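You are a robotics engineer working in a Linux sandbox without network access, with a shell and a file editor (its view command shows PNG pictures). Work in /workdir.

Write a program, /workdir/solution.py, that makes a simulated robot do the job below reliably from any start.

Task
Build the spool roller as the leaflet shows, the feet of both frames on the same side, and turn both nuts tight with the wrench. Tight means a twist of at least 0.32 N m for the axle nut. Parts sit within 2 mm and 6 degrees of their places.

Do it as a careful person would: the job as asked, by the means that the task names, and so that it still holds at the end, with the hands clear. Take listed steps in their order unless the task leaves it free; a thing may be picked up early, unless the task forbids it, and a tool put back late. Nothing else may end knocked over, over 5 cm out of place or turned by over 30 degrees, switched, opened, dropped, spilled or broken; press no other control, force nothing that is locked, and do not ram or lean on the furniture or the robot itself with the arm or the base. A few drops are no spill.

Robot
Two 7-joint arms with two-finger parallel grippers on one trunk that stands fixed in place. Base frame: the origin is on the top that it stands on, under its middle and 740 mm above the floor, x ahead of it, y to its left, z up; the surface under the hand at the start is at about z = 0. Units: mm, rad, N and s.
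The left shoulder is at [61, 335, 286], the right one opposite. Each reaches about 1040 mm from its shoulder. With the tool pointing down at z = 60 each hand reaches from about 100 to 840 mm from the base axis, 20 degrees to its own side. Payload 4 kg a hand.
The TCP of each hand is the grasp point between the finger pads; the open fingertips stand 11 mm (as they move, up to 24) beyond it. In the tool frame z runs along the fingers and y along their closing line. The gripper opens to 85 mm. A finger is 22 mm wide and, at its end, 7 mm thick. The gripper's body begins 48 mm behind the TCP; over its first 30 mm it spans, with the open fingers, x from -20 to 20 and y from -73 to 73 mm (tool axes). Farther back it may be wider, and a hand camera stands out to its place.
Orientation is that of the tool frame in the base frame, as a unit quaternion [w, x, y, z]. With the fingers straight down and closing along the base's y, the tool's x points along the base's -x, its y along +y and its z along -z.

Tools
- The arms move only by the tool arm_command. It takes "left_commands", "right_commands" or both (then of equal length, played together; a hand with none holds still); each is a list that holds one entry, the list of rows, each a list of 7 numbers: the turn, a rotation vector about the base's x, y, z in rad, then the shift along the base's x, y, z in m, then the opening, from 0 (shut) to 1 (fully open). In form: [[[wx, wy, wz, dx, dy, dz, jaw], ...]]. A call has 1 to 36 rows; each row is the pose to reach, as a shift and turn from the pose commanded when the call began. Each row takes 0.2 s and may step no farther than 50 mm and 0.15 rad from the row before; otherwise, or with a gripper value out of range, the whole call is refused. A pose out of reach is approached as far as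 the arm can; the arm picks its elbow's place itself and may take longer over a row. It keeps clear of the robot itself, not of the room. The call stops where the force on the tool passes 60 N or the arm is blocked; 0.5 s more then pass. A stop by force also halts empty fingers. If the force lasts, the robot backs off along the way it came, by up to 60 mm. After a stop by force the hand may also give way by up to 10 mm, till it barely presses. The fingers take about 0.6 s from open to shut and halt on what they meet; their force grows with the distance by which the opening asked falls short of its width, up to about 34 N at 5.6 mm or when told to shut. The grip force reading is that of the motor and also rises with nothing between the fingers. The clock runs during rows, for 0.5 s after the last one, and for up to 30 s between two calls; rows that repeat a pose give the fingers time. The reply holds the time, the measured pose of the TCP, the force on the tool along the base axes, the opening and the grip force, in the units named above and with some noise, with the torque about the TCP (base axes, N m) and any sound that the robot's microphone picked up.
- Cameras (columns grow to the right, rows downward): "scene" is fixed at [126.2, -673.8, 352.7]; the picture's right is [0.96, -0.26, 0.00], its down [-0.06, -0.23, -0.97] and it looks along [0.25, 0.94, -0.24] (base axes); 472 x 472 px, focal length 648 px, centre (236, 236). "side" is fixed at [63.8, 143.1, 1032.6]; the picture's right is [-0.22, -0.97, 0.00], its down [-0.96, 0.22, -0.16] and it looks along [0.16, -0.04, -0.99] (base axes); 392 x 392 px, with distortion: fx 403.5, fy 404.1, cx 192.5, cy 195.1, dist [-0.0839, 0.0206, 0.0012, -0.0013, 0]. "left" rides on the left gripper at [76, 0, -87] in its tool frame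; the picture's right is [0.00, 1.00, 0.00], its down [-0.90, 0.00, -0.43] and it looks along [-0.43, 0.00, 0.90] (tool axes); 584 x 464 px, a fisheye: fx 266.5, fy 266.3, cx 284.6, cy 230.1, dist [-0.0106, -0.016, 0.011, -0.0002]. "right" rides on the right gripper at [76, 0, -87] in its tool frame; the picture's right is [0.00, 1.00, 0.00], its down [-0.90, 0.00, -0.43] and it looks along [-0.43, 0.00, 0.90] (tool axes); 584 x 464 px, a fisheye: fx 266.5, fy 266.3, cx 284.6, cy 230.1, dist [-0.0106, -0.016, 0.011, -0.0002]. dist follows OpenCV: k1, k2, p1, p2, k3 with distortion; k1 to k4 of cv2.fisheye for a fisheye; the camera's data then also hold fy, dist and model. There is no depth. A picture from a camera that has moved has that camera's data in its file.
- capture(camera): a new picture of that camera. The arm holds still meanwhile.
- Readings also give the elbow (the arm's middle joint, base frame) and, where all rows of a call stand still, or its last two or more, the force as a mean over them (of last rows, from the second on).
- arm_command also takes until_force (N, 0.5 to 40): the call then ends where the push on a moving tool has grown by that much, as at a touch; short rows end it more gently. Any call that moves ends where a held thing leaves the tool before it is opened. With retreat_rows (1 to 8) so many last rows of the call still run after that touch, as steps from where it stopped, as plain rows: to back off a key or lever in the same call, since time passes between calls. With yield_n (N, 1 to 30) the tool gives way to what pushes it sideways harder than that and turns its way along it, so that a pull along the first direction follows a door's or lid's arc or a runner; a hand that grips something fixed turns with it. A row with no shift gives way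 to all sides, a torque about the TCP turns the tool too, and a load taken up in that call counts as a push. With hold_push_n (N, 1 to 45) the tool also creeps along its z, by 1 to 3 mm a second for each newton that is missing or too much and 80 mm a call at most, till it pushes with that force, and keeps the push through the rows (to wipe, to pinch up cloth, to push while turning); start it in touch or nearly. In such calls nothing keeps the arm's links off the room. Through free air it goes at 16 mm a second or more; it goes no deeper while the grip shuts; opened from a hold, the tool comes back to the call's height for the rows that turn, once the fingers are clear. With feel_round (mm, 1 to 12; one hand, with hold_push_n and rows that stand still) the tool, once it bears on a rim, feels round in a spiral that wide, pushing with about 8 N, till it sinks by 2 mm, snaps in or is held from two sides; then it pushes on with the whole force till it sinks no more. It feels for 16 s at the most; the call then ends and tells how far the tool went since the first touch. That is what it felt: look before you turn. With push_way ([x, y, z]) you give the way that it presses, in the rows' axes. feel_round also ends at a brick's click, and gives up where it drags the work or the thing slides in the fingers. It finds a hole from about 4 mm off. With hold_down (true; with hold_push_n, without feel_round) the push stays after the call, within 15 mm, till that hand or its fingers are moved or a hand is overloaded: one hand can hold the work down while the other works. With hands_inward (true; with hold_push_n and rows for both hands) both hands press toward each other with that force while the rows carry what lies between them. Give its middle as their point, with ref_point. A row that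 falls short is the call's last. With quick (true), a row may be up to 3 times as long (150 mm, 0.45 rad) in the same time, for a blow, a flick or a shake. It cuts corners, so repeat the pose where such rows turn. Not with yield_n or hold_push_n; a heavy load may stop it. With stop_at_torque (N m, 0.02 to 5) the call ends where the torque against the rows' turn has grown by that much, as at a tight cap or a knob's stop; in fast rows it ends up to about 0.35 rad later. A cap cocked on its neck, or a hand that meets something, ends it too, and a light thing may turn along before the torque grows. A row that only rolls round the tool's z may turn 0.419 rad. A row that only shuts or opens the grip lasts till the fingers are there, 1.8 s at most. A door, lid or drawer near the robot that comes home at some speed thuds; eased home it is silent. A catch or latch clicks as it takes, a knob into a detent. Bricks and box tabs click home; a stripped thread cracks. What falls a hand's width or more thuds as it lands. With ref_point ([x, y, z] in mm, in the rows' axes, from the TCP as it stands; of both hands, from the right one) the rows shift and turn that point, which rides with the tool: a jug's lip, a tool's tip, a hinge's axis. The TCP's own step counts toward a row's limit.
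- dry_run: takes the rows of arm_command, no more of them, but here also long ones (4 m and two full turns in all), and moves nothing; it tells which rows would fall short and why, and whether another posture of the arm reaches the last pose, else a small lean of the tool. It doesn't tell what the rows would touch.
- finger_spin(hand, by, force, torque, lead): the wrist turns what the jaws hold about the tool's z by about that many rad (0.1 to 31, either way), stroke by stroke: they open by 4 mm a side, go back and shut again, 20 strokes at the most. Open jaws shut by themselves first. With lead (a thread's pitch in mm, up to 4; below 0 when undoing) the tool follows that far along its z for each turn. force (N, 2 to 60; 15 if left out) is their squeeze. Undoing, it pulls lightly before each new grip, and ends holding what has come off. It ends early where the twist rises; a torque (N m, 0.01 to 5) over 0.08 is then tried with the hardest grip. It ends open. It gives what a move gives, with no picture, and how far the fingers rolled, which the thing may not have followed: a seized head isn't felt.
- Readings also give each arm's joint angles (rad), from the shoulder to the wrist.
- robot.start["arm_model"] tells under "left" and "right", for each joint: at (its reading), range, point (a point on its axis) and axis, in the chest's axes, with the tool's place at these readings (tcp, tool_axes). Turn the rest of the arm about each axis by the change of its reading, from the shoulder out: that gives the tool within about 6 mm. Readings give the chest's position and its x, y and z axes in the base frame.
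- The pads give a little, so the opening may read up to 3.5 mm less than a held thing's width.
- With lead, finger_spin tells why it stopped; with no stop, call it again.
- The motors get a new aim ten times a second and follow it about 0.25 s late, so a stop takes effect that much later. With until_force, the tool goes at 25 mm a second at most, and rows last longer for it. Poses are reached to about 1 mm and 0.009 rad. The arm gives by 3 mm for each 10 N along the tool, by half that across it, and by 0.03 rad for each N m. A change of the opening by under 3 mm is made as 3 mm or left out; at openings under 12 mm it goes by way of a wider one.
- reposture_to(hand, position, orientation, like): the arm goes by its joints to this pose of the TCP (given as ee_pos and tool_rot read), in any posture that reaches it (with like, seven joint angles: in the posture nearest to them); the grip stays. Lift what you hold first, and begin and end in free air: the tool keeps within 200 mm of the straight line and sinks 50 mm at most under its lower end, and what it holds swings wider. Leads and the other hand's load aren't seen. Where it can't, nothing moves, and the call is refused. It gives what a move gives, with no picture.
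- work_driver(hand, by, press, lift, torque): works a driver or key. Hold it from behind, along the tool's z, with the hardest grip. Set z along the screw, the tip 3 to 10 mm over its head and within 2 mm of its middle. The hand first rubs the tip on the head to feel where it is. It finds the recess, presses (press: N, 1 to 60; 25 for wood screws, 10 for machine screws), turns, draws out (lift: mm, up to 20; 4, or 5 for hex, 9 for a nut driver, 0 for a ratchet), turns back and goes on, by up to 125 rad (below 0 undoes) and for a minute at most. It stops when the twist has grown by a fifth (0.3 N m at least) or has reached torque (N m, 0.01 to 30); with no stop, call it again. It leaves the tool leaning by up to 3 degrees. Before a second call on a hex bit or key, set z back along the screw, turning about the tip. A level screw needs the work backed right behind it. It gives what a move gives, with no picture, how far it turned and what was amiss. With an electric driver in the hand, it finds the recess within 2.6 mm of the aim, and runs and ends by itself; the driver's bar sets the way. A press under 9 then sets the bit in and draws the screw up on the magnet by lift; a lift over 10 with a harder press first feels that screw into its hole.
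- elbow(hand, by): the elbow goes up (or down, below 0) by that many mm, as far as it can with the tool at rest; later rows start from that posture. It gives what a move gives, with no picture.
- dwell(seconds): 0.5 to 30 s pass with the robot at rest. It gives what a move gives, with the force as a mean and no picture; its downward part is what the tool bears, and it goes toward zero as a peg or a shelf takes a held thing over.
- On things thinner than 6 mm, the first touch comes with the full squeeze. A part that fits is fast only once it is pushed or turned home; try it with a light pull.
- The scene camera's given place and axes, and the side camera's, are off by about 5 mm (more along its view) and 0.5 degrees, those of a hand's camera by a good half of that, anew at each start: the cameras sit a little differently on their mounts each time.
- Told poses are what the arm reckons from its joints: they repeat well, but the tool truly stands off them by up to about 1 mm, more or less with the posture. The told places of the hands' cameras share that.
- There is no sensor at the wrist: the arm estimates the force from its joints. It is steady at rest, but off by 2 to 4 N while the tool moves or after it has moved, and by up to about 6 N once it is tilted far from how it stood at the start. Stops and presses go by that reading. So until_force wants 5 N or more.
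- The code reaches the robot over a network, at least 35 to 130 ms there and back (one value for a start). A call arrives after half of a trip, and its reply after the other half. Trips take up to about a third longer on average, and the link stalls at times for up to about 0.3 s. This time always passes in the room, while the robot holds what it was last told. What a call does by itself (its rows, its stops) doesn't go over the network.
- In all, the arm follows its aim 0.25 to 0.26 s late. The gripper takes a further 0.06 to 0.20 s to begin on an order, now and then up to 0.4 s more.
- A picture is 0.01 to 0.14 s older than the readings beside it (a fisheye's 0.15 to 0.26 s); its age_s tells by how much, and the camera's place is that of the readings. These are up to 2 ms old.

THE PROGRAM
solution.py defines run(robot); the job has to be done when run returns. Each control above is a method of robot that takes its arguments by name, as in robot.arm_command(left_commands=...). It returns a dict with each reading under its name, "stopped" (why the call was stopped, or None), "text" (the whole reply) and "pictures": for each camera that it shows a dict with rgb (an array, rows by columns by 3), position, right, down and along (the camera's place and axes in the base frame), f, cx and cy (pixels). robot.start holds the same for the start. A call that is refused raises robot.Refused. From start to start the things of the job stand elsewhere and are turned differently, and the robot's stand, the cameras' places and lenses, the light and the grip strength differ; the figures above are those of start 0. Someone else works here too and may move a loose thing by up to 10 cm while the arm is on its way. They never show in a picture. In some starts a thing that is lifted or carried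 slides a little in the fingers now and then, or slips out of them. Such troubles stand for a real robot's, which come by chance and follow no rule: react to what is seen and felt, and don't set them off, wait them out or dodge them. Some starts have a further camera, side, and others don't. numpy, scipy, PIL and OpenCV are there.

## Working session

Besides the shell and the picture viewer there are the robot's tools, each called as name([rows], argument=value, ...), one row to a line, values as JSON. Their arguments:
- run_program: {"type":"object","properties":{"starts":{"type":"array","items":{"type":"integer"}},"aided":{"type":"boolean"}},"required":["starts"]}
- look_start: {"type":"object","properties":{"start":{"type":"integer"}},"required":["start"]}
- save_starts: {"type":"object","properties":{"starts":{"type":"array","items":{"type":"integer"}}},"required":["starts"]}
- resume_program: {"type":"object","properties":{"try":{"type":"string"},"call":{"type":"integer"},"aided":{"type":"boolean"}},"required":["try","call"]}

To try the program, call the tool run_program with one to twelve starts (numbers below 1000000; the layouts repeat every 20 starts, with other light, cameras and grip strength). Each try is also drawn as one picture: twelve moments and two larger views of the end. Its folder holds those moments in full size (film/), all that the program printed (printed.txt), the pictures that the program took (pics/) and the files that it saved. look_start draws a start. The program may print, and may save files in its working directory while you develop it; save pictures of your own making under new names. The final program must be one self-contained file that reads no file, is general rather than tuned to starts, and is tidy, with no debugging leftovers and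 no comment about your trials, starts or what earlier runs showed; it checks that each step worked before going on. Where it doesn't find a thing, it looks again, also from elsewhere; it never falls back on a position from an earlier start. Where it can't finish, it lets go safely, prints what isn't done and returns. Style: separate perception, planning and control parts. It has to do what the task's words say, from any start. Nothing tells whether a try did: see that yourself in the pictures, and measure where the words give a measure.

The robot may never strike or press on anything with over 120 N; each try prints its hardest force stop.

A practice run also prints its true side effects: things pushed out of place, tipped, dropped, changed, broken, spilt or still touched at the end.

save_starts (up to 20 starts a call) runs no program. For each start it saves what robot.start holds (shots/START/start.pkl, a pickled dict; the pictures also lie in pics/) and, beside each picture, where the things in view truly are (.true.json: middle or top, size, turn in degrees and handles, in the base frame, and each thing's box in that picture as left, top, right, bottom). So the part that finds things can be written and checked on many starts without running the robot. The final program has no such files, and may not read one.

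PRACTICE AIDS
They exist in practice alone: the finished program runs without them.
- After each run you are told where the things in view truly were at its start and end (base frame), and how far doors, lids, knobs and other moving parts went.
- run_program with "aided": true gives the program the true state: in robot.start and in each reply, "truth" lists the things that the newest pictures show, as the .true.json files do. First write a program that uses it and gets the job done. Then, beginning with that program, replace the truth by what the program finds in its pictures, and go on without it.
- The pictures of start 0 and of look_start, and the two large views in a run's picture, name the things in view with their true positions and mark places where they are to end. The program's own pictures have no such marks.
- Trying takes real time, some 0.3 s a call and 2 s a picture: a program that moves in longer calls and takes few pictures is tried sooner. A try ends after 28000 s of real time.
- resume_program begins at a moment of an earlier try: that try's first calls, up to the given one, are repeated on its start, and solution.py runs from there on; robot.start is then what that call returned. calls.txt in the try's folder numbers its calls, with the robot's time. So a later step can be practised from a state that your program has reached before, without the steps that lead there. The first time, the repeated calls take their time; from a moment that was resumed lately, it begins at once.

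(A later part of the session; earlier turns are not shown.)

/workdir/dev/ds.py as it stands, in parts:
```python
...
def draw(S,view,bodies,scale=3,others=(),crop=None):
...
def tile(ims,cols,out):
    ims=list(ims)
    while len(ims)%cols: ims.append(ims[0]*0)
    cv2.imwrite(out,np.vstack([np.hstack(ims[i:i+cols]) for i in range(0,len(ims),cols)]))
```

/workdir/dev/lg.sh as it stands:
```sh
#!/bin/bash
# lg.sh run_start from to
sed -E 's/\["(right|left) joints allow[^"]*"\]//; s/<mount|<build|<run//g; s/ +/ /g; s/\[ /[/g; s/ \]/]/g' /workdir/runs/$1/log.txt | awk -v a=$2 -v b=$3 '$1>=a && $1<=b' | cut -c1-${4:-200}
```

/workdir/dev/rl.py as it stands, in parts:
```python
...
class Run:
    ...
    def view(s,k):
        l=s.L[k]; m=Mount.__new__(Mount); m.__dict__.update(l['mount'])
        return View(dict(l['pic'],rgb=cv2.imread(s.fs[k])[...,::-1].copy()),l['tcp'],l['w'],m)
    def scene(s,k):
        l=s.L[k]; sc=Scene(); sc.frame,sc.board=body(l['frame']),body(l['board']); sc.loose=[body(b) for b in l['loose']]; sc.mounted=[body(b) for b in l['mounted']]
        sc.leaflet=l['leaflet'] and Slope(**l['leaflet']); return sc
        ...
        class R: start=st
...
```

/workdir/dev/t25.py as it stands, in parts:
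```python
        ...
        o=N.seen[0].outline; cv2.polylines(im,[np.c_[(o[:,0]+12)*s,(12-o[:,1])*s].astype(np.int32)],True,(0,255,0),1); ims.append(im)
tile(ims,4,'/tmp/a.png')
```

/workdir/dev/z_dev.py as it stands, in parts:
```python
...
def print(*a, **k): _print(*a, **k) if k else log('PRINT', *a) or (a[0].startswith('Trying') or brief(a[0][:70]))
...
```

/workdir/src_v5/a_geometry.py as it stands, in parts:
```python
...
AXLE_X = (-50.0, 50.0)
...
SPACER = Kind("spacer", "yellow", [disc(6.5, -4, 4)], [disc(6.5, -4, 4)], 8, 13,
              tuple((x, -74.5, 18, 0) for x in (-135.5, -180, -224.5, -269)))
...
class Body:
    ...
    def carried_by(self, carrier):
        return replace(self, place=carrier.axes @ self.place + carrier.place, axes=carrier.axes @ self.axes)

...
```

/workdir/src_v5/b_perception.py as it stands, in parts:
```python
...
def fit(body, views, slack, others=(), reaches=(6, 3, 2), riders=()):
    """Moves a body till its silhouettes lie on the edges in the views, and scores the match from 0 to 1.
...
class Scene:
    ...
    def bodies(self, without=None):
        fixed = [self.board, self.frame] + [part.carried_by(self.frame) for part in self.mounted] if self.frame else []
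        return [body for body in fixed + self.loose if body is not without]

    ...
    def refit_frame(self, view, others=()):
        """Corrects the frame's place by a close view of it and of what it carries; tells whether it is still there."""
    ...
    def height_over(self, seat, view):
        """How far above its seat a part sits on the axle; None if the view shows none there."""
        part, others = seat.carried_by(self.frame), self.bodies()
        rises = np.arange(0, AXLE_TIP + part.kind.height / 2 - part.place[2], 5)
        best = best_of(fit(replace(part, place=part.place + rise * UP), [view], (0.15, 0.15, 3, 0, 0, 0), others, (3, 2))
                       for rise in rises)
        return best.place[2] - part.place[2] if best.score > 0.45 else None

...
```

```bash
cd /workdir && sed -n 1,329p src/b_perception.py
```

```text
# ======================================================================================
# Perception
# ======================================================================================

COLOURS = {
    "teal": lambda r, g, b: g - r - 0.7 * np.maximum(b - g, 0),
    "blue": lambda r, g, b: b - np.maximum(g, r),
    "orange": lambda r, g, b: r - 0.7 * g - 0.3 * b,
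    "yellow": lambda r, g, b: np.minimum(r, g) - b - abs(r - g),
    "dim yellow": lambda r, g, b: 200 * (np.minimum(r, g) - b - 0.6 * abs(r - g)) / (r + g + b + 40) - 0.4 * b,
    "red": lambda r, g, b: r - g - 0.6 * np.maximum(g - b, 0),
    "wood": lambda r, g, b: 300 * (r - b) / (r + b + 30),
    "steel": lambda r, g, b: 300 * (b - r) / (r + b + 30),
    "not blue": lambda r, g, b: 0.75 * (r + g - b),
    "hue": lambda r, g, b: r - b,
    "light": lambda r, g, b: (r + g) / 2,
    "dark": lambda r, g, b: -(r + g + b) / 3,
    "dim red": lambda r, g, b: 2 * COLOURS["red"](r, g, b),
}
EITHER_WAY = {"hue"}        # features that may rise or fall at an edge
LEAST_LEVEL = {"yellow": 0.0, "dim yellow": -20.0, "red": 30.0}     # what a feature has to reach just inside an edge
SHADED = {SPACER: replace(SPACER, colour="dark"), BEARING: replace(BEARING, colour="dim red"),
          NUT: replace(NUT, colour="dark", seen=NUT.solid),
          SPANNER: replace(SPANNER, colour="hue", seen=spanner_head(False), holes=())}      # parts between the fingers
NUT_ON_FRAME = replace(NUT, colour="not blue", seen=[disc(7.1, 3.25, 3.25)])       # however it is turned
LEDGES = (22.0, 99.5, 116.0)    # a small part that falls may come to rest on a frame or on a mounted roller
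CLEAR_EDGE = 10.0       # fall of a colour feature per pixel that counts as a full edge
FIELD_OF_VIEW = 60 * DEG


class Mount:
    """How a camera sits on its hand: place and axes (as rows) in the tool frame."""

    def __init__(self, picture, tcp, tool):
        self.told_axes = np.array([picture[k] for k in ("right", "down", "along")]) @ tool
        self.axes = self.told_axes
        self.place = (np.array(picture["position"]) - tcp) @ tool


class View:
    """A picture of a hand's fisheye camera, with the pose and opening of that hand."""

    def __init__(self, picture, tcp, width, mount):
        told = np.array([picture[k] for k in ("right", "down", "along")])
        self.tool = Rotation.from_matrix(told.T @ mount.told_axes).as_matrix()
        self.tcp, self.mount = np.array(tcp, float), mount
        self.rgb = np.asarray(picture["rgb"])
        self.focal = np.array([picture["f"], picture["fy"]])
        self.centre = np.array([picture["cx"], picture["cy"]])
        self.bend = np.r_[np.array(picture["dist"], float)[::-1], 1.0]
        fingers = Kind("fingers", "", [], [box(*ranges) for ranges in finger_boxes(width)])
        self.hand = [Body(fingers, self.tcp, self.tool)]
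        self.features = {}

    @property
    def eye(self):
        return self.tcp + self.tool @ self.mount.place

    @property
    def axes(self):
        return self.mount.axes @ self.tool.T

    def project(self, points):
        local = (points - self.eye) @ self.axes.T
        aside = np.maximum(np.hypot(local[..., 0], local[..., 1]), 1e-9)
        angle = np.arctan2(aside, local[..., 2])
        scale = angle * np.polyval(self.bend, np.minimum(angle, 1.5) ** 2) / aside
        return self.centre + self.focal * local[..., :2] * scale[..., None]

    def rays(self, pixels):
        flat = (pixels - self.centre) / self.focal
        angle = bent = np.linalg.norm(flat, axis=-1, keepdims=True)
        for _ in range(4):
            angle = bent / np.polyval(self.bend, angle ** 2)
        return np.concatenate([unit(flat) * np.sin(angle), np.cos(angle)], axis=-1) @ self.axes

    def on_level(self, pixels, z):
        rays = self.rays(pixels)
        return self.eye + rays * (z - self.eye[2]) / np.minimum(rays[..., 2:], -0.05)

    def shows(self, points, others=()):
        """Which points are in the picture and not hidden by the hand or by the other bodies."""
        pixels, rays = self.project(points), unit(points - self.eye)
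        size = np.array(self.rgb.shape[1::-1])
        free = (rays @ self.axes[2] > np.cos(FIELD_OF_VIEW)) & np.all((pixels > 4) & (pixels < size - 5), axis=1)
        distance = np.linalg.norm(points - self.eye, axis=1)
        for body in [*self.hand, *others]:
            corners = body.corners()
            middle = corners.mean(axis=0)
            near = free & (np.linalg.norm(np.cross(rays, middle - self.eye), axis=1)
                           < np.linalg.norm(corners - middle, axis=1).max())
            if near.any():
                free[near] = body.entry(self.eye, rays[near]) > distance[near] - 1.5
        return free

    def feature(self, colour):
        if colour not in self.features:
            smooth = cv2.GaussianBlur(self.rgb.astype(np.float32), (0, 0), 0.7)
            self.features[colour] = COLOURS[colour](*np.moveaxis(smooth, 2, 0))
        return self.features[colour]

    def sample(self, colour, pixels):
        return ndimage.map_coordinates(self.feature(colour), [pixels[..., 1], pixels[..., 0]], order=1, mode="nearest")


@dataclass
class Edges:
    """Silhouette points of a body, each with the edge that was found for it in a view."""
    view: View
    points: np.ndarray
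    normals: np.ndarray
    found: np.ndarray
    strength: np.ndarray
    weight: np.ndarray
    shown: float

    def misses(self, body):
        return np.sum((self.view.project(body.to_world(self.points)) - self.found) * self.normals, axis=1)


def find_edges(body, view, others, reach):
    """Looks across the body's visible silhouette for the fall of its colour, up to reach pixels off."""
    eye = body.to_local(view.eye)
    pixel = np.linalg.norm(eye) / view.focal[0]
    step = pixel * (8 if body.kind is BOARD else 2)
    contours = [(*prism.contour(eye, step), False) for prism in body.kind.seen]
    for rim in body.kind.holes:
        if unit(eye)[2] > 0.7:
            points, tangents, outward, side = rim.contour(eye, step)
            contours.append((points, tangents, -outward, side, True))
    points, tangents, outward, side = (np.concatenate([c[k] for c in contours]) for k in range(4))
    outside, inside = (body.to_world(points + off * pixel * outward) for off in (1.5, -1.5))
    keep = np.concatenate([np.full(len(c[0]), c[4]) for c in contours])
    keep |= np.isinf(body.entry(view.eye, unit(outside - view.eye), body.kind.seen))
    if body.kind.covers:
        for probe in (outside, body.to_world(points)):
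            keep &= body.entry(view.eye, unit(probe - view.eye), body.kind.covers) > np.linalg.norm(probe - view.eye, axis=1)
    whole = max(keep.sum(), 1)
    keep &= view.shows(np.vstack([outside, inside]), others).reshape(2, -1).all(axis=0)
    points = points[keep]
    pixels = view.project(body.to_world(points))
    along = unit(view.project(body.to_world(points + 0.1 * tangents[keep])) - pixels)
    normals = np.c_[along[:, 1], -along[:, 0]]
    normals *= np.sign(np.sum(normals * (view.project(outside[keep]) - pixels), axis=1))[:, None]

    colour = "dim yellow" if body.kind is SPACER and not body.upright else body.kind.colour     # its ends are in shade
    steps = np.arange(-reach - 1, reach + 1.1, 0.5)
    profile = view.sample(colour, pixels[:, None] + steps[:, None] * normals[:, None])
    fall, steps = profile[:, :-2] - profile[:, 2:], steps[1:-1]
    fall = abs(fall) if colour in EITHER_WAY else fall
    best = 1 + np.argmax((fall * np.exp(-0.5 * (steps / reach) ** 2))[:, 1:-1], axis=1)
    before, peak, after = (fall[np.arange(len(fall)), best + k] for k in (-1, 0, 1))
    shift = steps[best] + np.clip(0.25 * (after - before) / np.maximum(2 * peak - before - after, 1e-3), -0.5, 0.5)
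    level = profile[np.arange(len(fall)), best - 1]
    strength = np.clip(peak / CLEAR_EDGE, 0, 1) * (level > LEAST_LEVEL.get(colour, -np.inf))
    blurred = (side[keep] > 0.5 * pixel) & (side[keep] < 4 * pixel)     # two edges that run into one
    return Edges(view, points, normals, pixels + shift[:, None] * normals, strength,
                 strength ** 2 * np.where(blurred, 0.15, 1), len(points) / whole)


def moved(body, change):
    return replace(body, place=body.place + change[:3], axes=turn(change[3:6]) @ body.axes)


def settle(misses_at, start, weights, reach):
    """Robust least squares for unknowns that are scaled to a plausible size of one about zero."""
    x = start.copy()
    for _ in range(3):
        misses = misses_at(x)
        slopes = np.array([(misses_at(x + step) - misses) / 1e-3 for step in np.eye(len(x)) * 1e-3]).T
        trust = weights / (1 + (3 * misses / reach) ** 2)
        x -= np.linalg.solve(slopes.T @ (trust[:, None] * slopes) + np.eye(len(x)), slopes.T @ (trust * misses) + x)
    return x


def fit(body, views, slack, others=(), reaches=(6, 3, 2), riders=()):
    """Moves a body till its silhouettes lie on the edges in the views, and scores the match from 0 to 1.

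    slack tells how far it may plausibly shift along and turn about x, y and z. Riders move with it."""
    def group(trial):
        carrier = moved(body, trial * slack)
        return [carrier] + [rider.carried_by(carrier) for rider in riders]

    def misses_at(trial):
        there = group(trial)
        return np.concatenate([e.misses(there[k]) for k, e in edges])

    x, slack = np.zeros(6), np.array(slack, float)
    for reach in reaches:
        members = group(x)
        edges = [(k, find_edges(member, view, [*others, *members[:k], *members[k + 1:]], reach))
                 for k, member in enumerate(members) for view in views]
        edges = [(k, e) for k, e in edges if len(e.points) >= 8]
        if not edges:
            return replace(body, score=0.0)
        x = settle(misses_at, x, np.concatenate([e.weight for _, e in edges]), reach)
    strength = np.concatenate([e.strength for _, e in edges])
    return replace(group(x)[0], score=np.mean(strength * np.exp(-0.5 * misses_at(x) ** 2)),
                   shown=max(e.shown for _, e in edges), views=tuple(views))


def calibrate(mount, views, bodies, others):
    """Corrects a camera's mount so that views from all round agree on where these level bodies lie."""
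    place, axes = mount.place, mount.axes

    def apply(x):
        mount.place, mount.axes = place + 2 * x[:3], axes @ turn(0.3 * DEG * x[3:6])
        return [moved(body, [5 * dx, 5 * dy, 0, 0, 0, 0.02 * spin])
                for body, (dx, dy, spin, _) in zip(bodies, x[6:].reshape(-1, 4))]

    x = np.zeros(6 + 4 * len(bodies))
    for reach in (9, 5, 3, 2, 2):
        edges = [(k, find_edges(body, view, others, reach)) for k, body in enumerate(apply(x)) for view in views]

        def misses_at(trial):
            there = apply(trial)
            return np.concatenate([e.misses(there[k]) + 0.3 * trial[9 + 4 * k] for k, e in edges])
        x = settle(misses_at, x, np.concatenate([e.weight for _, e in edges]), reach)
    return apply(x)


def patches(view, colour, board):
    """The pixels of each patch in which a colour stands out from its surroundings."""
    feature = view.feature(colour)
    if colour in ("yellow", "red", "steel"):
        around = cv2.medianBlur(np.clip(feature + 128, 0, 255).astype(np.uint8), 61) - 128.0
        if colour == "yellow":      # against the table, the board's wood is yellowish too
            around = np.maximum(around, ndimage.maximum_filter(around, 61) - 10)
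        mask = feature - around > (np.maximum(-0.35 * around, 10) if colour == "steel" else 24)
    else:
        mask = feature / (view.rgb.max(axis=2) + 30.0) > {"orange": 0.42, "blue": 0.13, "teal": 0.08}[colour]
    if colour == "steel":
        mask[rows, columns] = beyond_board(board, view.on_level(np.c_[columns, rows], BOARD_TOP)) < -2
    bridge = np.ones((9, 9) if colour == "teal" else (3, 3))       # an axle may cross its frame
    labels = cv2.connectedComponents(cv2.morphologyEx(mask.astype(np.uint8), cv2.MORPH_CLOSE, bridge))[1]
    groups = ndimage.value_indices(labels, ignore_value=0).values()
    return [np.c_[columns, rows].astype(float) for rows, columns in groups if len(rows) >= 10]


def lying_guesses(kind, middle, yaw=0.0):
    return [Body(kind, middle, turn_z(yaw + k * 45 * DEG) @ turn_y(90 * DEG)) for k in range(4)]


def bears(floor, place, board, others):
    """Whether there is something to rest on at this height and place."""
    if floor in LEDGES:
        return any(abs(tops_around(others, place, 3) - floor) < 1.6)
    return board is None or (beyond_board(board, place) < 5 if floor else -5 < beyond_board(board, place) < 220)


def guesses(kind, view, pixels, board, others):
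    """The poses in which a part of this kind, resting on the board, the table or a ledge, could make this patch."""
    size = np.ptp(kind.corners, axis=0)
    face = np.mean([(prism.low + prism.high) / 2 for prism in kind.seen])
    floors = (BOARD_TOP, 0.0, *(LEDGES if size.max() < 30 else ())) if board else (BOARD_TOP,)
    for floor, lying in itertools.product(floors, (False, True) if kind in (SPACER, ROLLER) else (False,)):
        z = floor + (kind.width if lying else kind.height) / 2
        points = view.on_level(pixels, z + face)
        middle = at_height(points.mean(axis=0), z)
        if not bears(floor, middle, board, others):
            continue
        long = np.linalg.eigh(np.cov(points[:, :2].T))[1][:, 1]
        along, yaw = (points - middle)[:, :2] @ long, heading(long)
        if not (0.7 if size[0] > 100 else 0.25) < np.ptp(along) / np.hypot(size[0], kind.height) < 1.6:
            continue
        if lying:
            yield from lying_guesses(kind, middle, yaw)
        elif kind is SPANNER:
            for inset, end, side in itertools.product((-8, 1, 10, 19), (1, -1), (1, -1)):      # turned over, it is mirrored
                axes = turn_z(heading(end * long)) @ np.diag([1, side, 1])
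                yield Body(kind, middle + axes @ [max(end * along) - inset, JAW_PLACE[1], 0], axes @ turn_z(JAW_ANGLE))
        elif kind in (AXLE_FRAME, SIDE_FRAME):
            yield from (Body(kind, middle + turn_z(a) @ [0, 8, 0], turn_z(a)) for a in (yaw, yaw + np.pi))
        else:
            yield from (Body(kind, middle, turn_z(a * DEG)) for a in ((0, 20, 40) if kind is NUT else (0,)))


def slack_of(body, shift=4.0, lift=0.0):
    """How a part may differ from a guess: a lying roller may also rest aslant on an edge."""
    if body.kind is ROLLER and not body.upright:
        return shift, shift, 5 * lift, 0.1 * lift, 0.1 * lift, 0.2
    spins = not body.upright or body.kind not in (SPACER, BEARING, ROLLER)
    return shift, shift, lift, 0, 0, 0.2 * spins


def best_of(bodies):
    return max(bodies, key=lambda body: body.score, default=None)


def lying_spacer(spacer, views, others):
    """Refits a spacer as lying, whichever way its bore may point."""
    trials = lying_guesses(SPACER, spacer.place, heading(spacer.axes[:, 2]))
    return max((fit(body, views, slack_of(body, 2), others, (4, 3, 2)) for body in trials),
               key=lambda body: body.score + 0.1 * abs(body.axes[:, 2] @ spacer.axes[:, 2]))


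def spacer_attitude(spacer, views, board, others):
    """Refits a spacer as standing or as lying, by whether its dark bore shows from above."""
    view = max(views, key=lambda v: v.shows(spacer.place[None], others)[0] * unit(v.eye - spacer.place)[2])
    floor = spacer.place[2] - (SPACER.height if spacer.upright else SPACER.width) / 2
    standing = Body(SPACER, at_height(spacer.place, floor + SPACER.height / 2), np.eye(3))
    face = fit(standing, [view], slack_of(standing, 2), others, (4, 2))
    rim, bore = (view.sample("light", view.project(face.place + circle(r, 12) + 4 * UP)) for r in (5.4, 2))
    on_peg = any(apart(board.to_world([x, y, 0]), face.place) < 4 for x, y, *_ in SPACER.holders)
    if on_peg or np.median(rim) - bore.mean() > 20:
        return fit(face, views, slack_of(face, 2), others, (3, 2))
    return lying_spacer(replace(spacer, place=at_height(face.place, floor + SPACER.width / 2)), views, others)


def nut_on_frame(nut, view, others):
    """A nut as seen from above on the side frame, or None: its corners show as a sixfold swell of its outline."""
    seen = fit(replace(nut, kind=NUT_ON_FRAME), [view], (1.5, 1.5, 0, 0, 0, 0), others)
    ring, radii, top = circle(1, 72), np.arange(5.6, 8.9, 0.2), seen.place + NUT.height / 2 * UP
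    profiles = view.sample(NUT_ON_FRAME.colour, view.project(top + radii[:, None, None] * ring))
    falls = np.maximum(-np.diff(profiles, axis=0), 0) ** 2
    outline = radii[:-1] @ falls / np.maximum(falls.sum(axis=0), 1e-6)
    trust = np.minimum(np.sqrt(falls.sum(axis=0)) / 5, 1) * view.shows(top + 8.5 * ring, others)
    waves = np.array([np.ones(len(ring))] + [wave(k * heading(ring.T)) for k in (1, 2, 6) for wave in (np.cos, np.sin)])
    swell = np.linalg.lstsq((waves * trust).T, outline * trust, rcond=None)[0][-2:]
    if seen.score < 0.4 or np.linalg.norm(swell) < 0.15:
        return None
    return Body(NUT, seen.place, turn_z(heading(swell) / 6))


def spanner_in_hand(held, view):
    """Where in the tool frame a held spanner's jaw is seen, or None. It sways aside under load, and may sag."""
    hand = view.hand[0]
    trials = (fit(replace(held, kind=SHADED[SPANNER], place=held.place + [0, aside, lower]).carried_by(hand),
```

```bash
cd /workdir && sed -n 1,284p src/a_geometry.py
```

```text
"""Builds the spool roller from its kit and tightens both nuts with the spanner.

Lengths are in mm, angles in rad, forces in N; poses are in the robot's base frame.
The parts of this file: geometry and the kit, perception, planning, control, the job.
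"""
import contextlib
import itertools
from dataclasses import dataclass, field, replace
from functools import cached_property, lru_cache

import cv2
import numpy as np
from scipy import ndimage
from scipy.spatial.transform import Rotation

# ======================================================================================
# Geometry and the kit
# ======================================================================================

UP = np.array([0.0, 0.0, 1.0])
DEG = np.pi / 180


class Trouble(Exception):
    """A step did not work."""


class NoRoom(Trouble):
    """No pose is both in reach and clear for what is to be done at a place."""

    def __init__(self, what, place):
        super().__init__(f"found no way to {what}")
        self.place = place


def turn(vector):
    return Rotation.from_rotvec(np.asarray(vector, float)).as_matrix()


def turn_vector(matrix):
    return Rotation.from_matrix(matrix).as_rotvec()


def turn_z(angle):
    return turn(UP * angle)


def turn_y(angle):
    return turn([0, angle, 0])


def unit(vectors):
    return vectors / np.maximum(np.linalg.norm(vectors, axis=-1, keepdims=True), 1e-9)


def heading(vector):
    return np.arctan2(vector[1], vector[0])


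def way(angle):
    return np.array([np.cos(angle), np.sin(angle), 0.0])


def wrap(angle, period=2 * np.pi):
    return (angle + period / 2) % period - period / 2


def at_height(point, z):
    return np.array([point[0], point[1], z])


def apart(a, b):
    """Distance as seen from above."""
    return np.hypot(a[0] - b[0], a[1] - b[1])


class Prism:
    """A convex outline (counter-clockwise, in its body's xy plane) drawn out along z."""

    def __init__(self, outline, low, high):
        self.outline, self.low, self.high = np.array(outline, float), low, high
        count = len(self.outline)
        edges = np.roll(self.outline, -1, axis=0) - self.outline
        sides = unit(np.c_[edges[:, 1], -edges[:, 0], np.zeros(count)])
        self.normals = np.vstack([sides, UP, -UP])
        self.offsets = np.r_[np.sum(sides[:, :2] * self.outline, axis=1), high, -low]
        self.corners = np.vstack([np.c_[self.outline, np.full(count, z)] for z in (low, high)])

    def entry(self, eye, rays):
        """How far along each ray from the eye the prism begins; infinite where it is missed."""
        slope = rays @ self.normals.T
        along = (self.offsets - self.normals @ eye) / np.where(abs(slope) < 1e-9, 1e-9, slope)
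        enter = np.where(slope < 0, along, -np.inf).max(axis=1)
        leave = np.where(slope >= 0, along, np.inf).min(axis=1)
        return np.where((enter <= leave + 1e-6) & (leave > 0), enter, np.inf)

    def contour(self, eye, step):
        """Points of the silhouette seen from the eye: their tangents, their outward directions,
        and how wide the side face looks that lies between each of them and the nearer end face."""
        count = len(self.outline)
        facing = self.normals @ eye > self.offsets
        sides, here = facing[:count], np.arange(count)
        ahead = (here + 1) % count
        pairs = np.vstack([np.c_[here, ahead][sides != facing[count + 1]],
                           np.c_[here, ahead][sides != facing[count]] + count,
                           np.c_[here, here + count][sides != np.roll(sides, 1)]])
        starts, spans = self.corners[pairs[:, 0]], np.diff(self.corners[pairs], axis=1)[:, 0]
        shares = np.ceil(np.linalg.norm(spans, axis=1) / step).astype(int)
        edge = np.repeat(np.arange(len(pairs)), shares)
        part = (np.arange(len(edge)) - np.repeat(np.cumsum(shares) - shares, shares) + 0.5) / shares[edge]
        points, tangents = starts[edge] + part[:, None] * spans[edge], unit(spans[edge])
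        outward = unit(np.cross(tangents, points - eye))
        outward *= np.sign(np.sum(outward * (points - self.corners.mean(axis=0)), axis=1))[:, None]
        farther = facing[count] & (points[:, 2] == self.low) | facing[count + 1] & (points[:, 2] == self.high)
        return points, tangents, outward, farther * (self.high - self.low) * abs(outward[:, 2])


def circle(radius, count):
    angles = np.arange(count) * 2 * np.pi / count
    return radius * np.c_[np.cos(angles), np.sin(angles), np.zeros(count)]


def disc(radius, low, high, x=0.0, y=0.0, corners=24):
    return Prism(circle(radius, corners)[:, :2] + [x, y], low, high)


def box(x, y, z):
    return Prism([(x[0], y[0]), (x[1], y[0]), (x[1], y[1]), (x[0], y[1])], *z)


def frame_plate():
    """Either frame: x runs through its two holes, and its feet point along -y."""
    foot = np.array([(48.0, -32), (72, -32), (64, -14), (36, -14)])
    return [box((36, 64), (-14, 14), (-4, 4)), box((-64, -36), (-14, 14), (-4, 4)),
            box((-36, 36), (-14, 4), (-4, 4)), Prism(foot, -4, 4), Prism(foot[::-1] * [-1, 1], -4, 4)]


def on_handle(points):
    """Points given from the spanner's ring along its handle, in the axes of its jaw."""
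    return (np.asarray(points, float) - JAW_PLACE) @ turn_z(JAW_ANGLE)[:2, :2]


def spanner_head(thick):
    """The open jaw, or only its upper face: the origin lies where a nut sits in it, and x points out of it."""
    pieces = []
    for flat in np.array([90, 150, 210, 270]) * DEG:        # it lies behind four flats of the nut
        angles = flat + np.linspace(-1, 1, 11) * np.arccos((6.85 + 1.5 * np.cos(flat)) / 15)
        outline = 15 * np.c_[np.cos(angles), np.sin(angles)] - [1.5, 0]
        pieces.append(Prism(np.minimum(outline, [11.0, np.inf]), -2.5 if thick else 2.5, 2.5))
    return pieces


def spanner(thick):
    stations = [(8, 5.8), (30, 5.2), (70, 5.6), (110, 6.8), (138, 9.4)]
    pieces = [(on_handle([(a, -p), (b, -q), (b, q), (a, p)]), 2) for (a, p), (b, q) in zip(stations, stations[1:])]
    pieces.append((on_handle(circle(10.4, 24)[:, :2]), 4.5))
    return [Prism(outline, -half if thick else half, half) for outline, half in pieces] + spanner_head(thick)


@dataclass(eq=False)
class Kind:
    name: str
    colour: str             # the colour feature that sets it off
    seen: list              # the prisms that show this colour
    solid: list             # the prisms that take up room
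    height: float = 0.0
    width: float = 0.0      # between the fingers
    holders: tuple = ()     # where the board has a peg or rest for it: x, y, height of its middle, yaw
    holes: tuple = ()       # rims in its upper face inside which the colour ends
    covers: tuple = ()      # those of its solid prisms that may hide the coloured ones

    @cached_property
    def corners(self):
        return np.vstack([prism.corners for prism in self.solid])


BOARD_TOP = 14.0
AXLE_TIP = 126.0
AXLE_X = (-50.0, 50.0)
THREAD_PITCH = 1.25
JAW_PLACE = np.array([150.0, 2.0])      # from the middle of the spanner's ring, along and across its handle
JAW_ANGLE = 15 * DEG

AXLES = [disc(4, 4, 108, x, corners=12) for x in AXLE_X]
NEST = [box(x, y, (-4, 3)) for x, y in (((-31, 31), (4.3, 12)), ((-31, 31), (-22, -14.3)),
                                        ((64.3, 72), (-13, 10)), ((-72, -64.3), (-13, 10)))]
SPOOL = [disc(18, -34, -30), disc(15, -30, 30), disc(18, 30, 34)]
AXLE_FRAME = Kind("axle frame", "teal", frame_plate(), frame_plate() + AXLES + NEST, 8, covers=(*AXLES, *NEST))
SIDE_FRAME = Kind("side frame", "blue", frame_plate(), frame_plate(), 8, 18, ((200, 75, 28, 0),))
SPACER = Kind("spacer", "yellow", [disc(6.5, -4, 4)], [disc(6.5, -4, 4)], 8, 13,
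              tuple((x, -74.5, 18, 0) for x in (-135.5, -180, -224.5, -269)))
ROLLER = Kind("roller", "orange", SPOOL, SPOOL, 68, 36)
BEARING = Kind("bearing", "red", [disc(9.1, 3.5, 3.5)], [disc(11, -3.5, 3.5)], 7, 22,
               tuple((x, -15, 22.5, 0) for x in (-118, -168, -218, -268)), (disc(6.1, 3.5, 3.5),))
NUT = Kind("nut", "steel", [disc(7.5, 3.25, 3.25, corners=6)], [disc(7.5, -3.25, 3.25, corners=6)], 6.5, 13,
           tuple((x, 0, 25.25, 30 * DEG) for x in (150, 205)))
SPANNER = Kind("spanner", "steel", spanner(False), spanner(True), 9, 13.5, ((269, -67, 28, JAW_ANGLE),),
               (disc(7.2, 4.5, 4.5, *on_handle([0, 0])),))
PLANK = box((-300, 300), (-110, 110), (-7, 7))
FIXTURES = ([disc(3.5, 7, 18, x, y, 8) for x, y, *_ in BEARING.holders + NUT.holders]
            + [disc(3.5, 7, 15, x, y, 8) for x, y, *_ in SPACER.holders]
            + [box((x - 5, x + 5), (-81, -55), (7, 19)) for x in (160, 228)]
            + [box((x - 5, x + 5), (57, 83), (7, 17)) for x in (178, 222)])
BOARD = Kind("board", "wood", [PLANK], [PLANK, *FIXTURES], BOARD_TOP)

# The leaflet's steps: each kind of part with the height of its middle, and where along the frame it goes.
STEPS = [(SPACER, 26.0, AXLE_X), (BEARING, 33.5, AXLE_X), (ROLLER, 65.0, AXLE_X), (BEARING, 96.5, AXLE_X),
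         (SPACER, 104.0, AXLE_X), (SIDE_FRAME, 112.0, (0.0,)), (NUT, 119.25, AXLE_X)]


@dataclass(eq=False)
class Body:
    kind: Kind
    place: np.ndarray
    axes: np.ndarray
    score: float = 0.0      # how well it matched the pictures
    shown: float = 0.0      # and what share of its outline the best of them showed
    views: tuple = ()       # those pictures

    def to_world(self, points):
        return np.asarray(points, float) @ self.axes.T + self.place

    def to_local(self, points):
        return (points - self.place) @ self.axes

    def corners(self):
        return self.to_world(self.kind.corners)

    def entry(self, eye, rays, prisms=None):
        eye, rays = self.to_local(eye), rays @ self.axes
        return np.min([prism.entry(eye, rays) for prism in prisms or self.kind.solid], axis=0)

    def within(self, carrier):
        """The same body in the axes of something that has a place and axes."""
        return replace(self, place=(self.place - carrier.place) @ carrier.axes, axes=carrier.axes.T @ self.axes)

    def carried_by(self, carrier):
        return replace(self, place=carrier.axes @ self.place + carrier.place, axes=carrier.axes @ self.axes)

    @property
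    def upright(self):
        return abs(self.axes[2, 2]) > 0.9

    @property
    def yaw(self):
        return heading(self.axes[:, 0])


def on_spanner(body, station):
    """The point of a spanner's handle that lies so far from its ring."""
    return body.to_world([*on_handle([station, 0]), 0])


def handle_heading(body):
    return heading(on_spanner(body, 1) - on_spanner(body, 0))


def beyond_board(board, points):
    """How far points lie outside the board as seen from above; below zero where they are over it."""
    return np.max(abs(board.to_local(points)[..., :2]) - PLANK.outline.max(axis=0), axis=-1)


def tops_around(bodies, point, radius, far=1e5):
    """How high the bodies reach on a circle round a point, as seen from above."""
    eye = at_height(point, far)
    rays = unit(point + circle(radius, 6) - eye)
    return np.maximum(far - np.min([body.entry(eye, rays) for body in bodies], axis=0), 0)


def finger_reach(width):
    """How far the fingertips stand beyond the TCP at this opening."""
    return np.sqrt(57.5 ** 2 - (width / 2 - 5.6) ** 2) - 33.1


def finger_boxes(width, wider=0.0):
    """Pads, finger backs and links from this opening to a wider one, as ranges along the tool's x, y and z."""
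    tip, inner, outer = finger_reach(width), width / 2, max(width, wider) / 2
    one_side = [((-11, 11), (inner, outer + 7.5), (tip - 18, tip)),
                ((-12, 12), (inner, outer + 15), (tip - 38, tip - 18)),
                ((-19, 19), (inner, outer + 31), (tip - 60, tip - 38)),
                ((-20, 20), (0, max(outer + 31, 62)), (-100, min(tip - 60, -42)))]
    return [(x, side, z) for x, y, z in one_side for side in (y, (-y[1], -y[0]))]
```

```bash
cd /workdir && grep -n "## |rspac\|## h" runs/016_start185/log.txt | head -30; 
```

```text
61:  56.6 ## |rspac
82:  80.5 ## h1.3
87:  84.9 ## |rspac
108: 108.6 ## h0.9
140: 138.4 ## h90.3
191: 200.4 ## h90.7
251: 289.8 ## h-1.0
284: 327.2 ## h-0.9
323: 365.1 ## h29.2
366: 409.9 ## h28.3
382: 427.9 ## |rspac
403: 449.9 ## h-
409: 454.7 ## h-
415: 459.4 ## h-
432: 480.3 ## |rspac/8
453: 502.1 ## h8.4
469: 513.3 ## h7.6
485: 522.9 ## h6.6
501: 532.6 ## h6.6
517: 542.1 ## h5.3
533: 551.4 ## h6.4
```

```bash
cd /workdir && dev/lg.sh 016_start185 420 503 230
```

```text
 421.1 r press<push<push_home<send_home [304.2 -40.7 123.9] y-135.3 t0.0 r172 d [6.1 7.5 29.7] F [-2.8 -1. 2.8] T [0.04 -0.3 -0.03] w 10.9 q 0.8 0.4 -0.1 stopped in row 15 (right hand): the force on the tool changed by as much as 
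 421.1 press ended -0.30
 422.1 r nudge<grip<leave_push<push_home [304.1 -40.9 123.6] y-135.3 t-0.5 r171 d [-0.1 -0.2 -0.3] F [-1.9 -0.9 0.] T [0.13 -0.24 -0.08] w 22.8 q 0.8 0.4 -0.1 W836
 423.2 r go<rise<clear_axle<leave_push [304.2 -40.9 164.3] y-135.3 t-0.4 r172 d [0. -0.2 0.1] F [-1.3 1.3 -0.3] T [-0.1 -0.19 -0.13] w 22.8 q 0.8 0.4 -0.1 W837
 423.2 ## f-0.3
 426.9 r travel<take<fetch<attempt [254.4 256.7 120.3] y-119.7 t-0.2 r164 d [-0.1 -0. -0.1] F [-0.6 -1.6 0.1] T [0.17 -0.14 -0.09] w 22.8 q 1.2 0.9 -0.2 W840
 427.9 r take<fetch<attempt [254.4 256.6 120.3] y-119.7 t-0.2 r164 d [-0.1 -0.1 -0.1] F [-0.6 -1.6 0.2] T [0.18 -0.13 -0.09] w 22.8 q 1.2 0.9 -0.2 W841
 427.9 look 36
 427.9 look_again spacer [254.77 256.63 18.15] up s0.69 truth-est [0.23 0.37 -0.15] tilt 0 moved 0.3
 427.9 ## |rspac
 427.9 grasp Pose(place=array([254.77, 256.63, 40.55]), yaw=np.float64(4.1887902047863905), tilt=np.float64(0.0)) [0. 0. 22.39] 0.014906641666882159
 429.5 r go<pick<take<fetch [255.2 256.9 120.1] y-119.7 t-0.2 r164 d [0.4 0.3 -0.2] F [0. -1.7 -0.1] T [0.2 -0.08 -0.04] w 22.8 q 1.2 0.9 -0.2 W844
 433.7 r touch<pick<take<fetch [254.8 256.7 40.] y-119.7 t-0.2 r163 d [0. 0.1 -0.5] F [0.8 1.1 1.] T [-0.15 0.08 0.03] w 22.8 q 1.2 1.0 -0.2 W848
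 434.8 r nudge<grip<pick<take [254.8 256.5 40.9] y-119.7 t-0.2 r163 d [0. -0.1 0.4] F [0.8 0.3 0.6] T [0.07 0.1 -0.02] w 12.9 q 1.2 1.0 -0.2 W849
 436.1 r go<rise<pick<take [255. 256.5 56.8] y-119.7 t-0.2 r163 d [0.2 -0.1 -0.1] F [-0.7 -0.6 -1.4] T [0.16 -0.14 -0.32] w 12.9 q 1.2 1.0 -0.2 W850
 439.2 r travel<hover<thread_on<attempt [304.1 58.7 166.8] y-134.8 t0.0 r163 d [-0.1 -0.6 0.1] F [-1.5 -0.1 -0.9] T [0.1 -0.25 -0.15] w 12.9 q 0.9 0.5 -0.1 W855
 440.2 r hover<thread_on<attempt [304. 58.9 166.7] y-134.8 t0.0 r163 d [-0.2 -0.4 -0.] F [-1.4 -0.2 -1.] T [0.13 -0.23 -0.14] w 12.9 q 0.9 0.5 -0.1 W856
 440.2 look 37
 440.2 refit True axle frame [304.03 9.61 17.8] up s0.87 truth-est [0.97 0.37 0.2] tilt 0 yaw -90.16
 440.2 in_hand [0.18 0. 22.75] -> [0.18 0. 22.75] yaw60.3 spacer [304.09 59.03 143.95] up s0.69 truth-est [0.91 -0.03 0.05] tilt 0
 441.3 r go<feel_for<thread_on<attempt [304.2 59.3 158.5] y-135.3 t0.0 r163 d [0.2 -0.2 -0.2] F [-0.5 -1.2 0.6] T [0.25 -0.15 0.1] w 12.9 q 0.9 0.5 -0.1 W859
 442.3 r go<feel_for<thread_on<attempt [304.1 59.6 155.5] y-135.3 t0.0 r163 d [0.1 0.1 -0.2] F [0. -1. 0.7] T [0.25 -0.07 0.05] w 12.9 q 0.9 0.5 -0.1 W860
 444.2 r touch<feel_for<thread_on<attempt [304.2 59.9 141.9] y-135.0 t-0.2 r163 d [0.2 0.4 0.2] F [-0.3 -0.7 -0.6] T [0.19 -0.09 0.] w 12.9 q 0.9 0.5 -0.1 W866
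 446.8 r touch<thread_on<attempt [304.1 59.6 126.6] y-135.0 t-0.2 r162 d [0.1 0.1 4.1] F [0.4 -0.5 1.7] T [0.05 0.09 0.07] w 12.9 q 0.9 0.6 -0.1 stopped in row 9 (right hand): the force on the tool changed by as much as was asked;
 447.7 r nudge<grip<release<thread_on [304.1 59.6 126.5] y-135.0 t-0.2 r162 d [0. 0. -0.1] F [0.4 -0.4 1.2] T [0.06 0.07 0.09] w 22.8 q 0.9 0.6 -0.1 W879
 448.9 r go<rise<clear_axle<thread_on [304.3 59.8 164.5] y-135.0 t-0.0 r163 d [0.2 0.2 0.3] F [-1. 0.4 1.] T [0.01 -0.19 -0.16] w 22.8 q 0.9 0.5 -0.1 W880
 449.9 r inspect [304.1 59.6 164.1] y-135.0 t-0.2 r163 d [0. 0. -0.1] F [-1.1 0.5 1.1] T [0.01 -0.22 -0.15] w 22.8 q 0.9 0.5 -0.1 W881
 449.9 look 38
 449.9 refit True axle frame [304.39 10. 17.8] up s0.84 truth-est [0.61 -0.05 0.2] tilt 0 yaw -90.32
 449.9 height spacer [304.67 60. 103.8] up s0.00 truth-est [0.33 -0. 0.2] tilt 0
 449.9 ## h-
 453.6 r travel<look_from<inspect [302.4 80.4 164.8] y-60.1 t-0.1 r225 d [-0.1 0.1 -0.2] F [-0.1 -0.3 1.1] T [0.18 -0.23 -0.13] w 85.3 q 0.7 0.6 -0.5 W885
 454.7 r look_from<inspect [302.4 80.5 165.] y-60.1 t-0.1 r225 d [-0.1 0.2 0.] F [-0.1 -0.2 1.] T [0.17 -0.22 -0.15] w 85.3 q 0.7 0.6 -0.5 W886
 454.7 look 39
 454.7 refit True axle frame [304.28 9.75 17.8] up s0.86 truth-est [0.72 0.23 0.2] tilt 0 yaw -90.14
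 454.7 height spacer [304.4 59.75 103.8] up s0.00 truth-est [0.6 0.25 0.2] tilt 0
 454.7 ## h-
 458.4 r travel<look_from<inspect [283.7 63. 164.7] y14.8 t-0.0 r287 d [-0.5 -0.1 -0.3] F [2.1 -1. 0.5] T [0.4 0.43 -0.1] w 85.3 q 0.5 0.6 -0.8 W890
 459.4 r look_from<inspect [283.8 63. 164.7] y14.8 t-0.0 r287 d [-0.4 -0.1 -0.3] F [2.1 -0.9 0.5] T [0.39 0.43 -0.07] w 85.3 q 0.5 0.6 -0.8 W891
 459.4 look 40
 459.4 refit True axle frame [304.29 9.74 17.8] up s0.84 truth-est [0.71 0.26 0.2] tilt 0 yaw -90.01
 459.4 height spacer [304.31 59.74 103.8] up s0.00 truth-est [0.69 0.26 0.2] tilt 0
 459.4 ## h-
 461.6 r travel<look_from<look_for<fetch [355.5 99.9 224.9] y0.1 t0.1 r284 d [0.2 0.2 -0.1] F [-1.6 -2.4 0.5] T [0.31 -0.3 -0.14] w 85.3 q 0.6 0.7 -0.8 W894
 462.7 r look_from<look_for<fetch<attempt [355.4 99.8 225.1] y0.1 t0.1 r284 d [0.1 0.1 0.1] F [-1.7 -2.4 0.5] T [0.33 -0.33 -0.16] w 85.3 q 0.6 0.7 -0.8 W895
 462.7 look 41
 465.2 r travel<look_from<look_for<fetch [355. -70.6 224.8] y0.1 t0.1 r298 d [-0.3 -0.3 -0.2] F [0.2 0.1 0.7] T [-0.02 0.11 -0.09] w 85.3 q 0.1 0.4 -0.9 W899
 466.3 r look_from<look_for<fetch<attempt [355. -70.3 224.7] y0.1 t0.1 r298 d [-0.3 -0. -0.3] F [0.2 0.1 0.5] T [-0.03 0.1 -0.1] w 85.3 q 0.1 0.4 -0.9 W900
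 466.3 look 42
 469.6 r travel<look_from<look_for<fetch [352. 240.1 224.1] y-15.1 t-0.2 r270 d [-0.6 0. -0.9] F [-0.2 -0.2 0.8] T [0.06 -0.05 -0.1] w 85.3 q 0.9 1.0 -0.6 W905
 470.7 r look_from<look_for<fetch<attempt [352.2 239.9 224.3] y-15.1 t-0.1 r270 d [-0.4 -0.2 -0.7] F [0. -0.1 0.9] T [0.03 -0.05 -0.12] w 85.3 q 0.9 1.0 -0.6 W906
 470.7 look 43
 474.8 r travel<look_from<look_for<fetch [352.9 -229.6 225.2] y-15.1 t-0.2 r316 d [0.1 0.3 0.2] F [-1. 1.2 0.9] T [-0.04 -0.11 -0.05] w 85.3 q -0.4 0.2 -0.8 W910
 475.9 r look_from<look_for<fetch<attempt [353. -229.7 225.2] y-15.1 t0.1 r316 d [0.2 0.2 0.2] F [-1.4 0.9 1.1] T [0.04 -0.24 -0.07] w 85.3 q -0.4 0.2 -0.8 W911
 475.9 look 44
 479.2 r travel<take<fetch<attempt [176.6 -98.1 121.8] y0.1 t8.0 r283 d [-0.5 0.3 0.1] F [-0.1 -1.2 -0.8] T [0.16 0.07 -0.07] w 22.8 q 0.3 0.4 -0.9 W915
 480.3 r take<fetch<attempt [176.8 -98. 122.] y0.1 t8.0 r283 d [-0.3 0.4 0.3] F [-0.1 -1.1 -0.8] T [0.18 0.07 -0.08] w 22.8 q 0.3 0.4 -0.9 W916
 480.3 look 45
 480.3 look_again spacer [174.86 -98.4 4.16] up s0.84 truth-est [0.14 0.4 -0.16] tilt 180 moved 0.3
 480.3 ## |rspac/8
 480.3 grasp Pose(place=array([177.42, -98.4 , 26.99]), yaw=np.float64(0.0), tilt=np.float64(0.13962634015954636)) [-0.64 0. 22.96] 1.9521982259485755
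 481.9 r go<pick<take<fetch [177.9 -98.7 122.1] y0.1 t8.0 r283 d [0.5 -0.3 0.1] F [-0.8 -1.3 -1.2] T [0.14 -0.01 -0.06] w 22.8 q 0.3 0.4 -0.9 W919
 486.7 r touch<pick<take<fetch [177.3 -98.5 27.3] y0.1 t8.0 r269 d [-0.1 -0.1 0.3] F [0.2 0.8 1.] T [-0.09 0.02 -0.03] w 22.8 q 0.6 0.6 -0.5 W923
 487.6 r nudge<grip<pick<take [177.8 -98.5 27.4] y0.1 t8.0 r269 d [0.4 -0.1 0.4] F [0.5 1.1 1.4] T [-0.18 0.03 -0.04] w 12.9 q 0.6 0.6 -0.5 W924
 489.0 r go<rise<pick<take [177.8 -98.5 43.8] y0.1 t8.0 r271 d [0.4 -0.1 0.4] F [1.5 1.2 -0.3] T [-0.1 0.22 -0.14] w 12.9 q 0.5 0.6 -0.6 W925
 492.4 r travel<hover<thread_on<attempt [306.7 57.8 167.2] y-45.0 t8.1 r248 d [0.3 0.1 -0.] F [-0.3 0. 0.5] T [-0.05 -0.07 -0.23] w 12.9 q 0.5 0.6 -0.6 W930
 493.4 r hover<thread_on<attempt [306.6 57.7 167.3] y-44.9 t8.0 r248 d [0.2 0. 0.1] F [-0.3 0.1 0.6] T [-0.07 -0.09 -0.24] w 12.9 q 0.5 0.6 -0.6 W932
 493.4 look 46
 493.4 refit True axle frame [304.48 9.89 17.8] up s0.83 truth-est [0.52 0.1 0.2] tilt 0 yaw -90.04
 493.4 in_hand [-0.33 0. 23.42] -> [-0.33 0. 23.42] yaw-179.9 spacer [304.5 59.75 144.06] up s0.84 truth-est [-0.5 0.25 -0.06] tilt 180
 494.5 r go<feel_for<thread_on<attempt [306.6 58.1 159.2] y-44.9 t8.0 r248 d [0. 0.3 -0.] F [-0.1 0.7 1.3] T [0.02 0.06 -0.02] w 12.9 q 0.5 0.6 -0.6 W934
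 495.5 r go<feel_for<thread_on<attempt [306.8 57.9 156.5] y-44.9 t8.1 r248 d [0.2 0.1 0.3] F [0.4 1.2 0.3] T [-0.1 0.01 0.02] w 12.9 q 0.5 0.6 -0.6 W935
 497.4 r touch<feel_for<thread_on<attempt [306.6 57.9 142.2] y-44.9 t8.1 r247 d [0. 0.1 -0.] F [-0.3 1.4 1.7] T [-0.24 -0.03 0.1] w 12.9 q 0.5 0.6 -0.6 W939
 498.9 r touch<thread_on<attempt [307.2 58.2 134.7] y-44.9 t8.0 r247 d [0.6 0.4 11.7] F [-0.6 0.3 2.4] T [-0.18 -0.17 -0.1] w 12.9 q 0.5 0.6 -0.6 stopped in row 5 (right hand): the force on the tool changed by as much as was asked
 499.9 r nudge<grip<release<thread_on [307.3 58.2 134.6] y-44.9 t8.0 r247 d [0.1 0. -0.1] F [-0.5 0.6 1.6] T [-0.18 -0.18 -0.09] w 22.8 q 0.5 0.6 -0.6 W954
 501.0 r go<rise<clear_axle<thread_on [306.6 58.1 165.9] y-44.9 t8.0 r248 d [-0.6 -0.1 0.5] F [-0.6 0.1 -0.7] T [-0.03 -0.05 -0.12] w 22.8 q 0.5 0.6 -0.6 W955
 502.1 r inspect [306.5 58.1 165.5] y-44.9 t8.0 r248 d [-0.7 -0.1 0.1] F [-0.5 0.1 -0.8] T [-0.04 -0.04 -0.12] w 22.8 q 0.5 0.6 -0.6 W955
 502.1 look 47
 502.1 refit True axle frame [304.2 10.4 17.8] up s0.87 truth-est [0.8 -0.41 0.2] tilt 0 yaw -90.05
 502.1 height spacer [304.24 60.4 103.8] up s0.00 truth-est [0.76 -0.4 0.2] tilt 0
 502.1 ## h8.4
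```

```bash
cd /workdir/dev && cat > t60.py <<'E'
from rl import *
import re
ims=[]
for st in range(176,188):
    try: R=Run('016_start%d'%st)
    except Exception as e: print(e); continue
    for k,l in enumerate(R.L):
        if 'inspect' in l['why'] and len(l['mounted']) in (8,9):
            sc=R.scene(k); v=R.view(k); x=AXLE_X[len(l['mounted'])-8]
            seat=sc.seat(SPACER,104.,x); sc.refit_frame(v,[seat.carried_by(sc.frame)])
            p=seat.carried_by(sc.frame)
            f=fit(p,[v],(0.15,0.15,3,0,0,0),sc.bodies(),(3,2))
            h=sc.height_over(seat,v)
            print(st,k,'score %.2f dz %.1f shown %.2f'%(f.score,f.place[2]-p.place[2],f.shown),h)
            im=draw(S,v,[],4,crop=(p.place,110)); cv2.putText(im,'%d/%d %s'%(st,k,h and round(h,1)),(3,15),0,.5,(255,255,255),1); ims.append(im)
tile(ims,7,'/tmp/a.png')
E
python3 t60.py
```

```text
176 49 score 0.72 dz 0.6 shown 0.81 0.7859581464794019
177 38 score 0.36 dz 0.1 shown 0.79 None
177 39 score 0.34 dz 1.2 shown 0.81 7.27822689670802
177 42 score 0.45 dz 0.7 shown 0.79 1.0736107421968342
178 37 score 0.24 dz 1.2 shown 0.79 None
178 38 score 0.41 dz 1.5 shown 0.78 6.553779481444437
178 41 score 0.20 dz 0.9 shown 0.79 None
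178 42 score 0.32 dz 1.0 shown 0.80 6.324612803940724
179 39 score 0.41 dz 1.4 shown 0.79 3.098008530231681
179 42 score 0.53 dz -0.9 shown 0.79 -0.6376011951748524
180 39 score 0.50 dz 1.3 shown 0.79 1.9682704493036027
180 44 score 0.64 dz 1.0 shown 0.79 6.913863681528312
181 43 score 0.62 dz 0.6 shown 0.79 0.9597683704626689
181 46 score 0.87 dz 0.4 shown 0.79 1.2513725663627184
182 43 score 0.38 dz 0.4 shown 0.79 3.0223462534836045
182 47 score 0.37 dz 0.4 shown 0.79 None
182 48 score 0.51 dz 1.1 shown 0.78 6.977662363935934
183 38 score 0.52 dz 1.3 shown 0.77 7.0013505518597725
183 41 score 0.42 dz 1.8 shown 0.78 6.065835649398849
184 37 score 0.86 dz -0.2 shown 0.79 -0.17915823840755252
184 40 score 0.24 dz 0.5 shown 0.79 None
184 41 score 0.19 dz 0.1 shown 0.80 None
184 42 score 0.47 dz 0.6 shown 0.78 1.3586768937233984
185 38 score 0.15 dz 0.7 shown 0.79 None
185 39 score 0.00 dz 0.0 shown 0.81 None
185 40 score 0.38 dz 0.5 shown 0.79 None
185 47 score 0.65 dz 3.6 shown 0.79 8.380192662920521
185 48 score 0.58 dz 3.2 shown 0.79 7.635683044386951
185 49 score 0.52 dz 4.6 shown 0.77 6.641665735976062
185 50 score 0.45 dz 5.0 shown 0.79 6.632303452447886
185 51 score 0.51 dz 2.6 shown 0.79 5.280148558414979
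185 52 score 0.44 dz 5.0 shown 0.79 6.407813059514609
186 49 score 0.56 dz -0.1 shown 0.81 2.7393627244162815
186 52 score 0.36 dz -0.7 shown 0.81 None
186 53 score 0.55 dz 1.8 shown 0.81 3.6395300293166315
187 39 score 0.29 dz 2.2 shown 0.81 None
187 40 score 0.45 dz 1.1 shown 0.78 6.066346180323734
187 43 score 0.79 dz 2.6 shown 0.79 3.876737684964695
```

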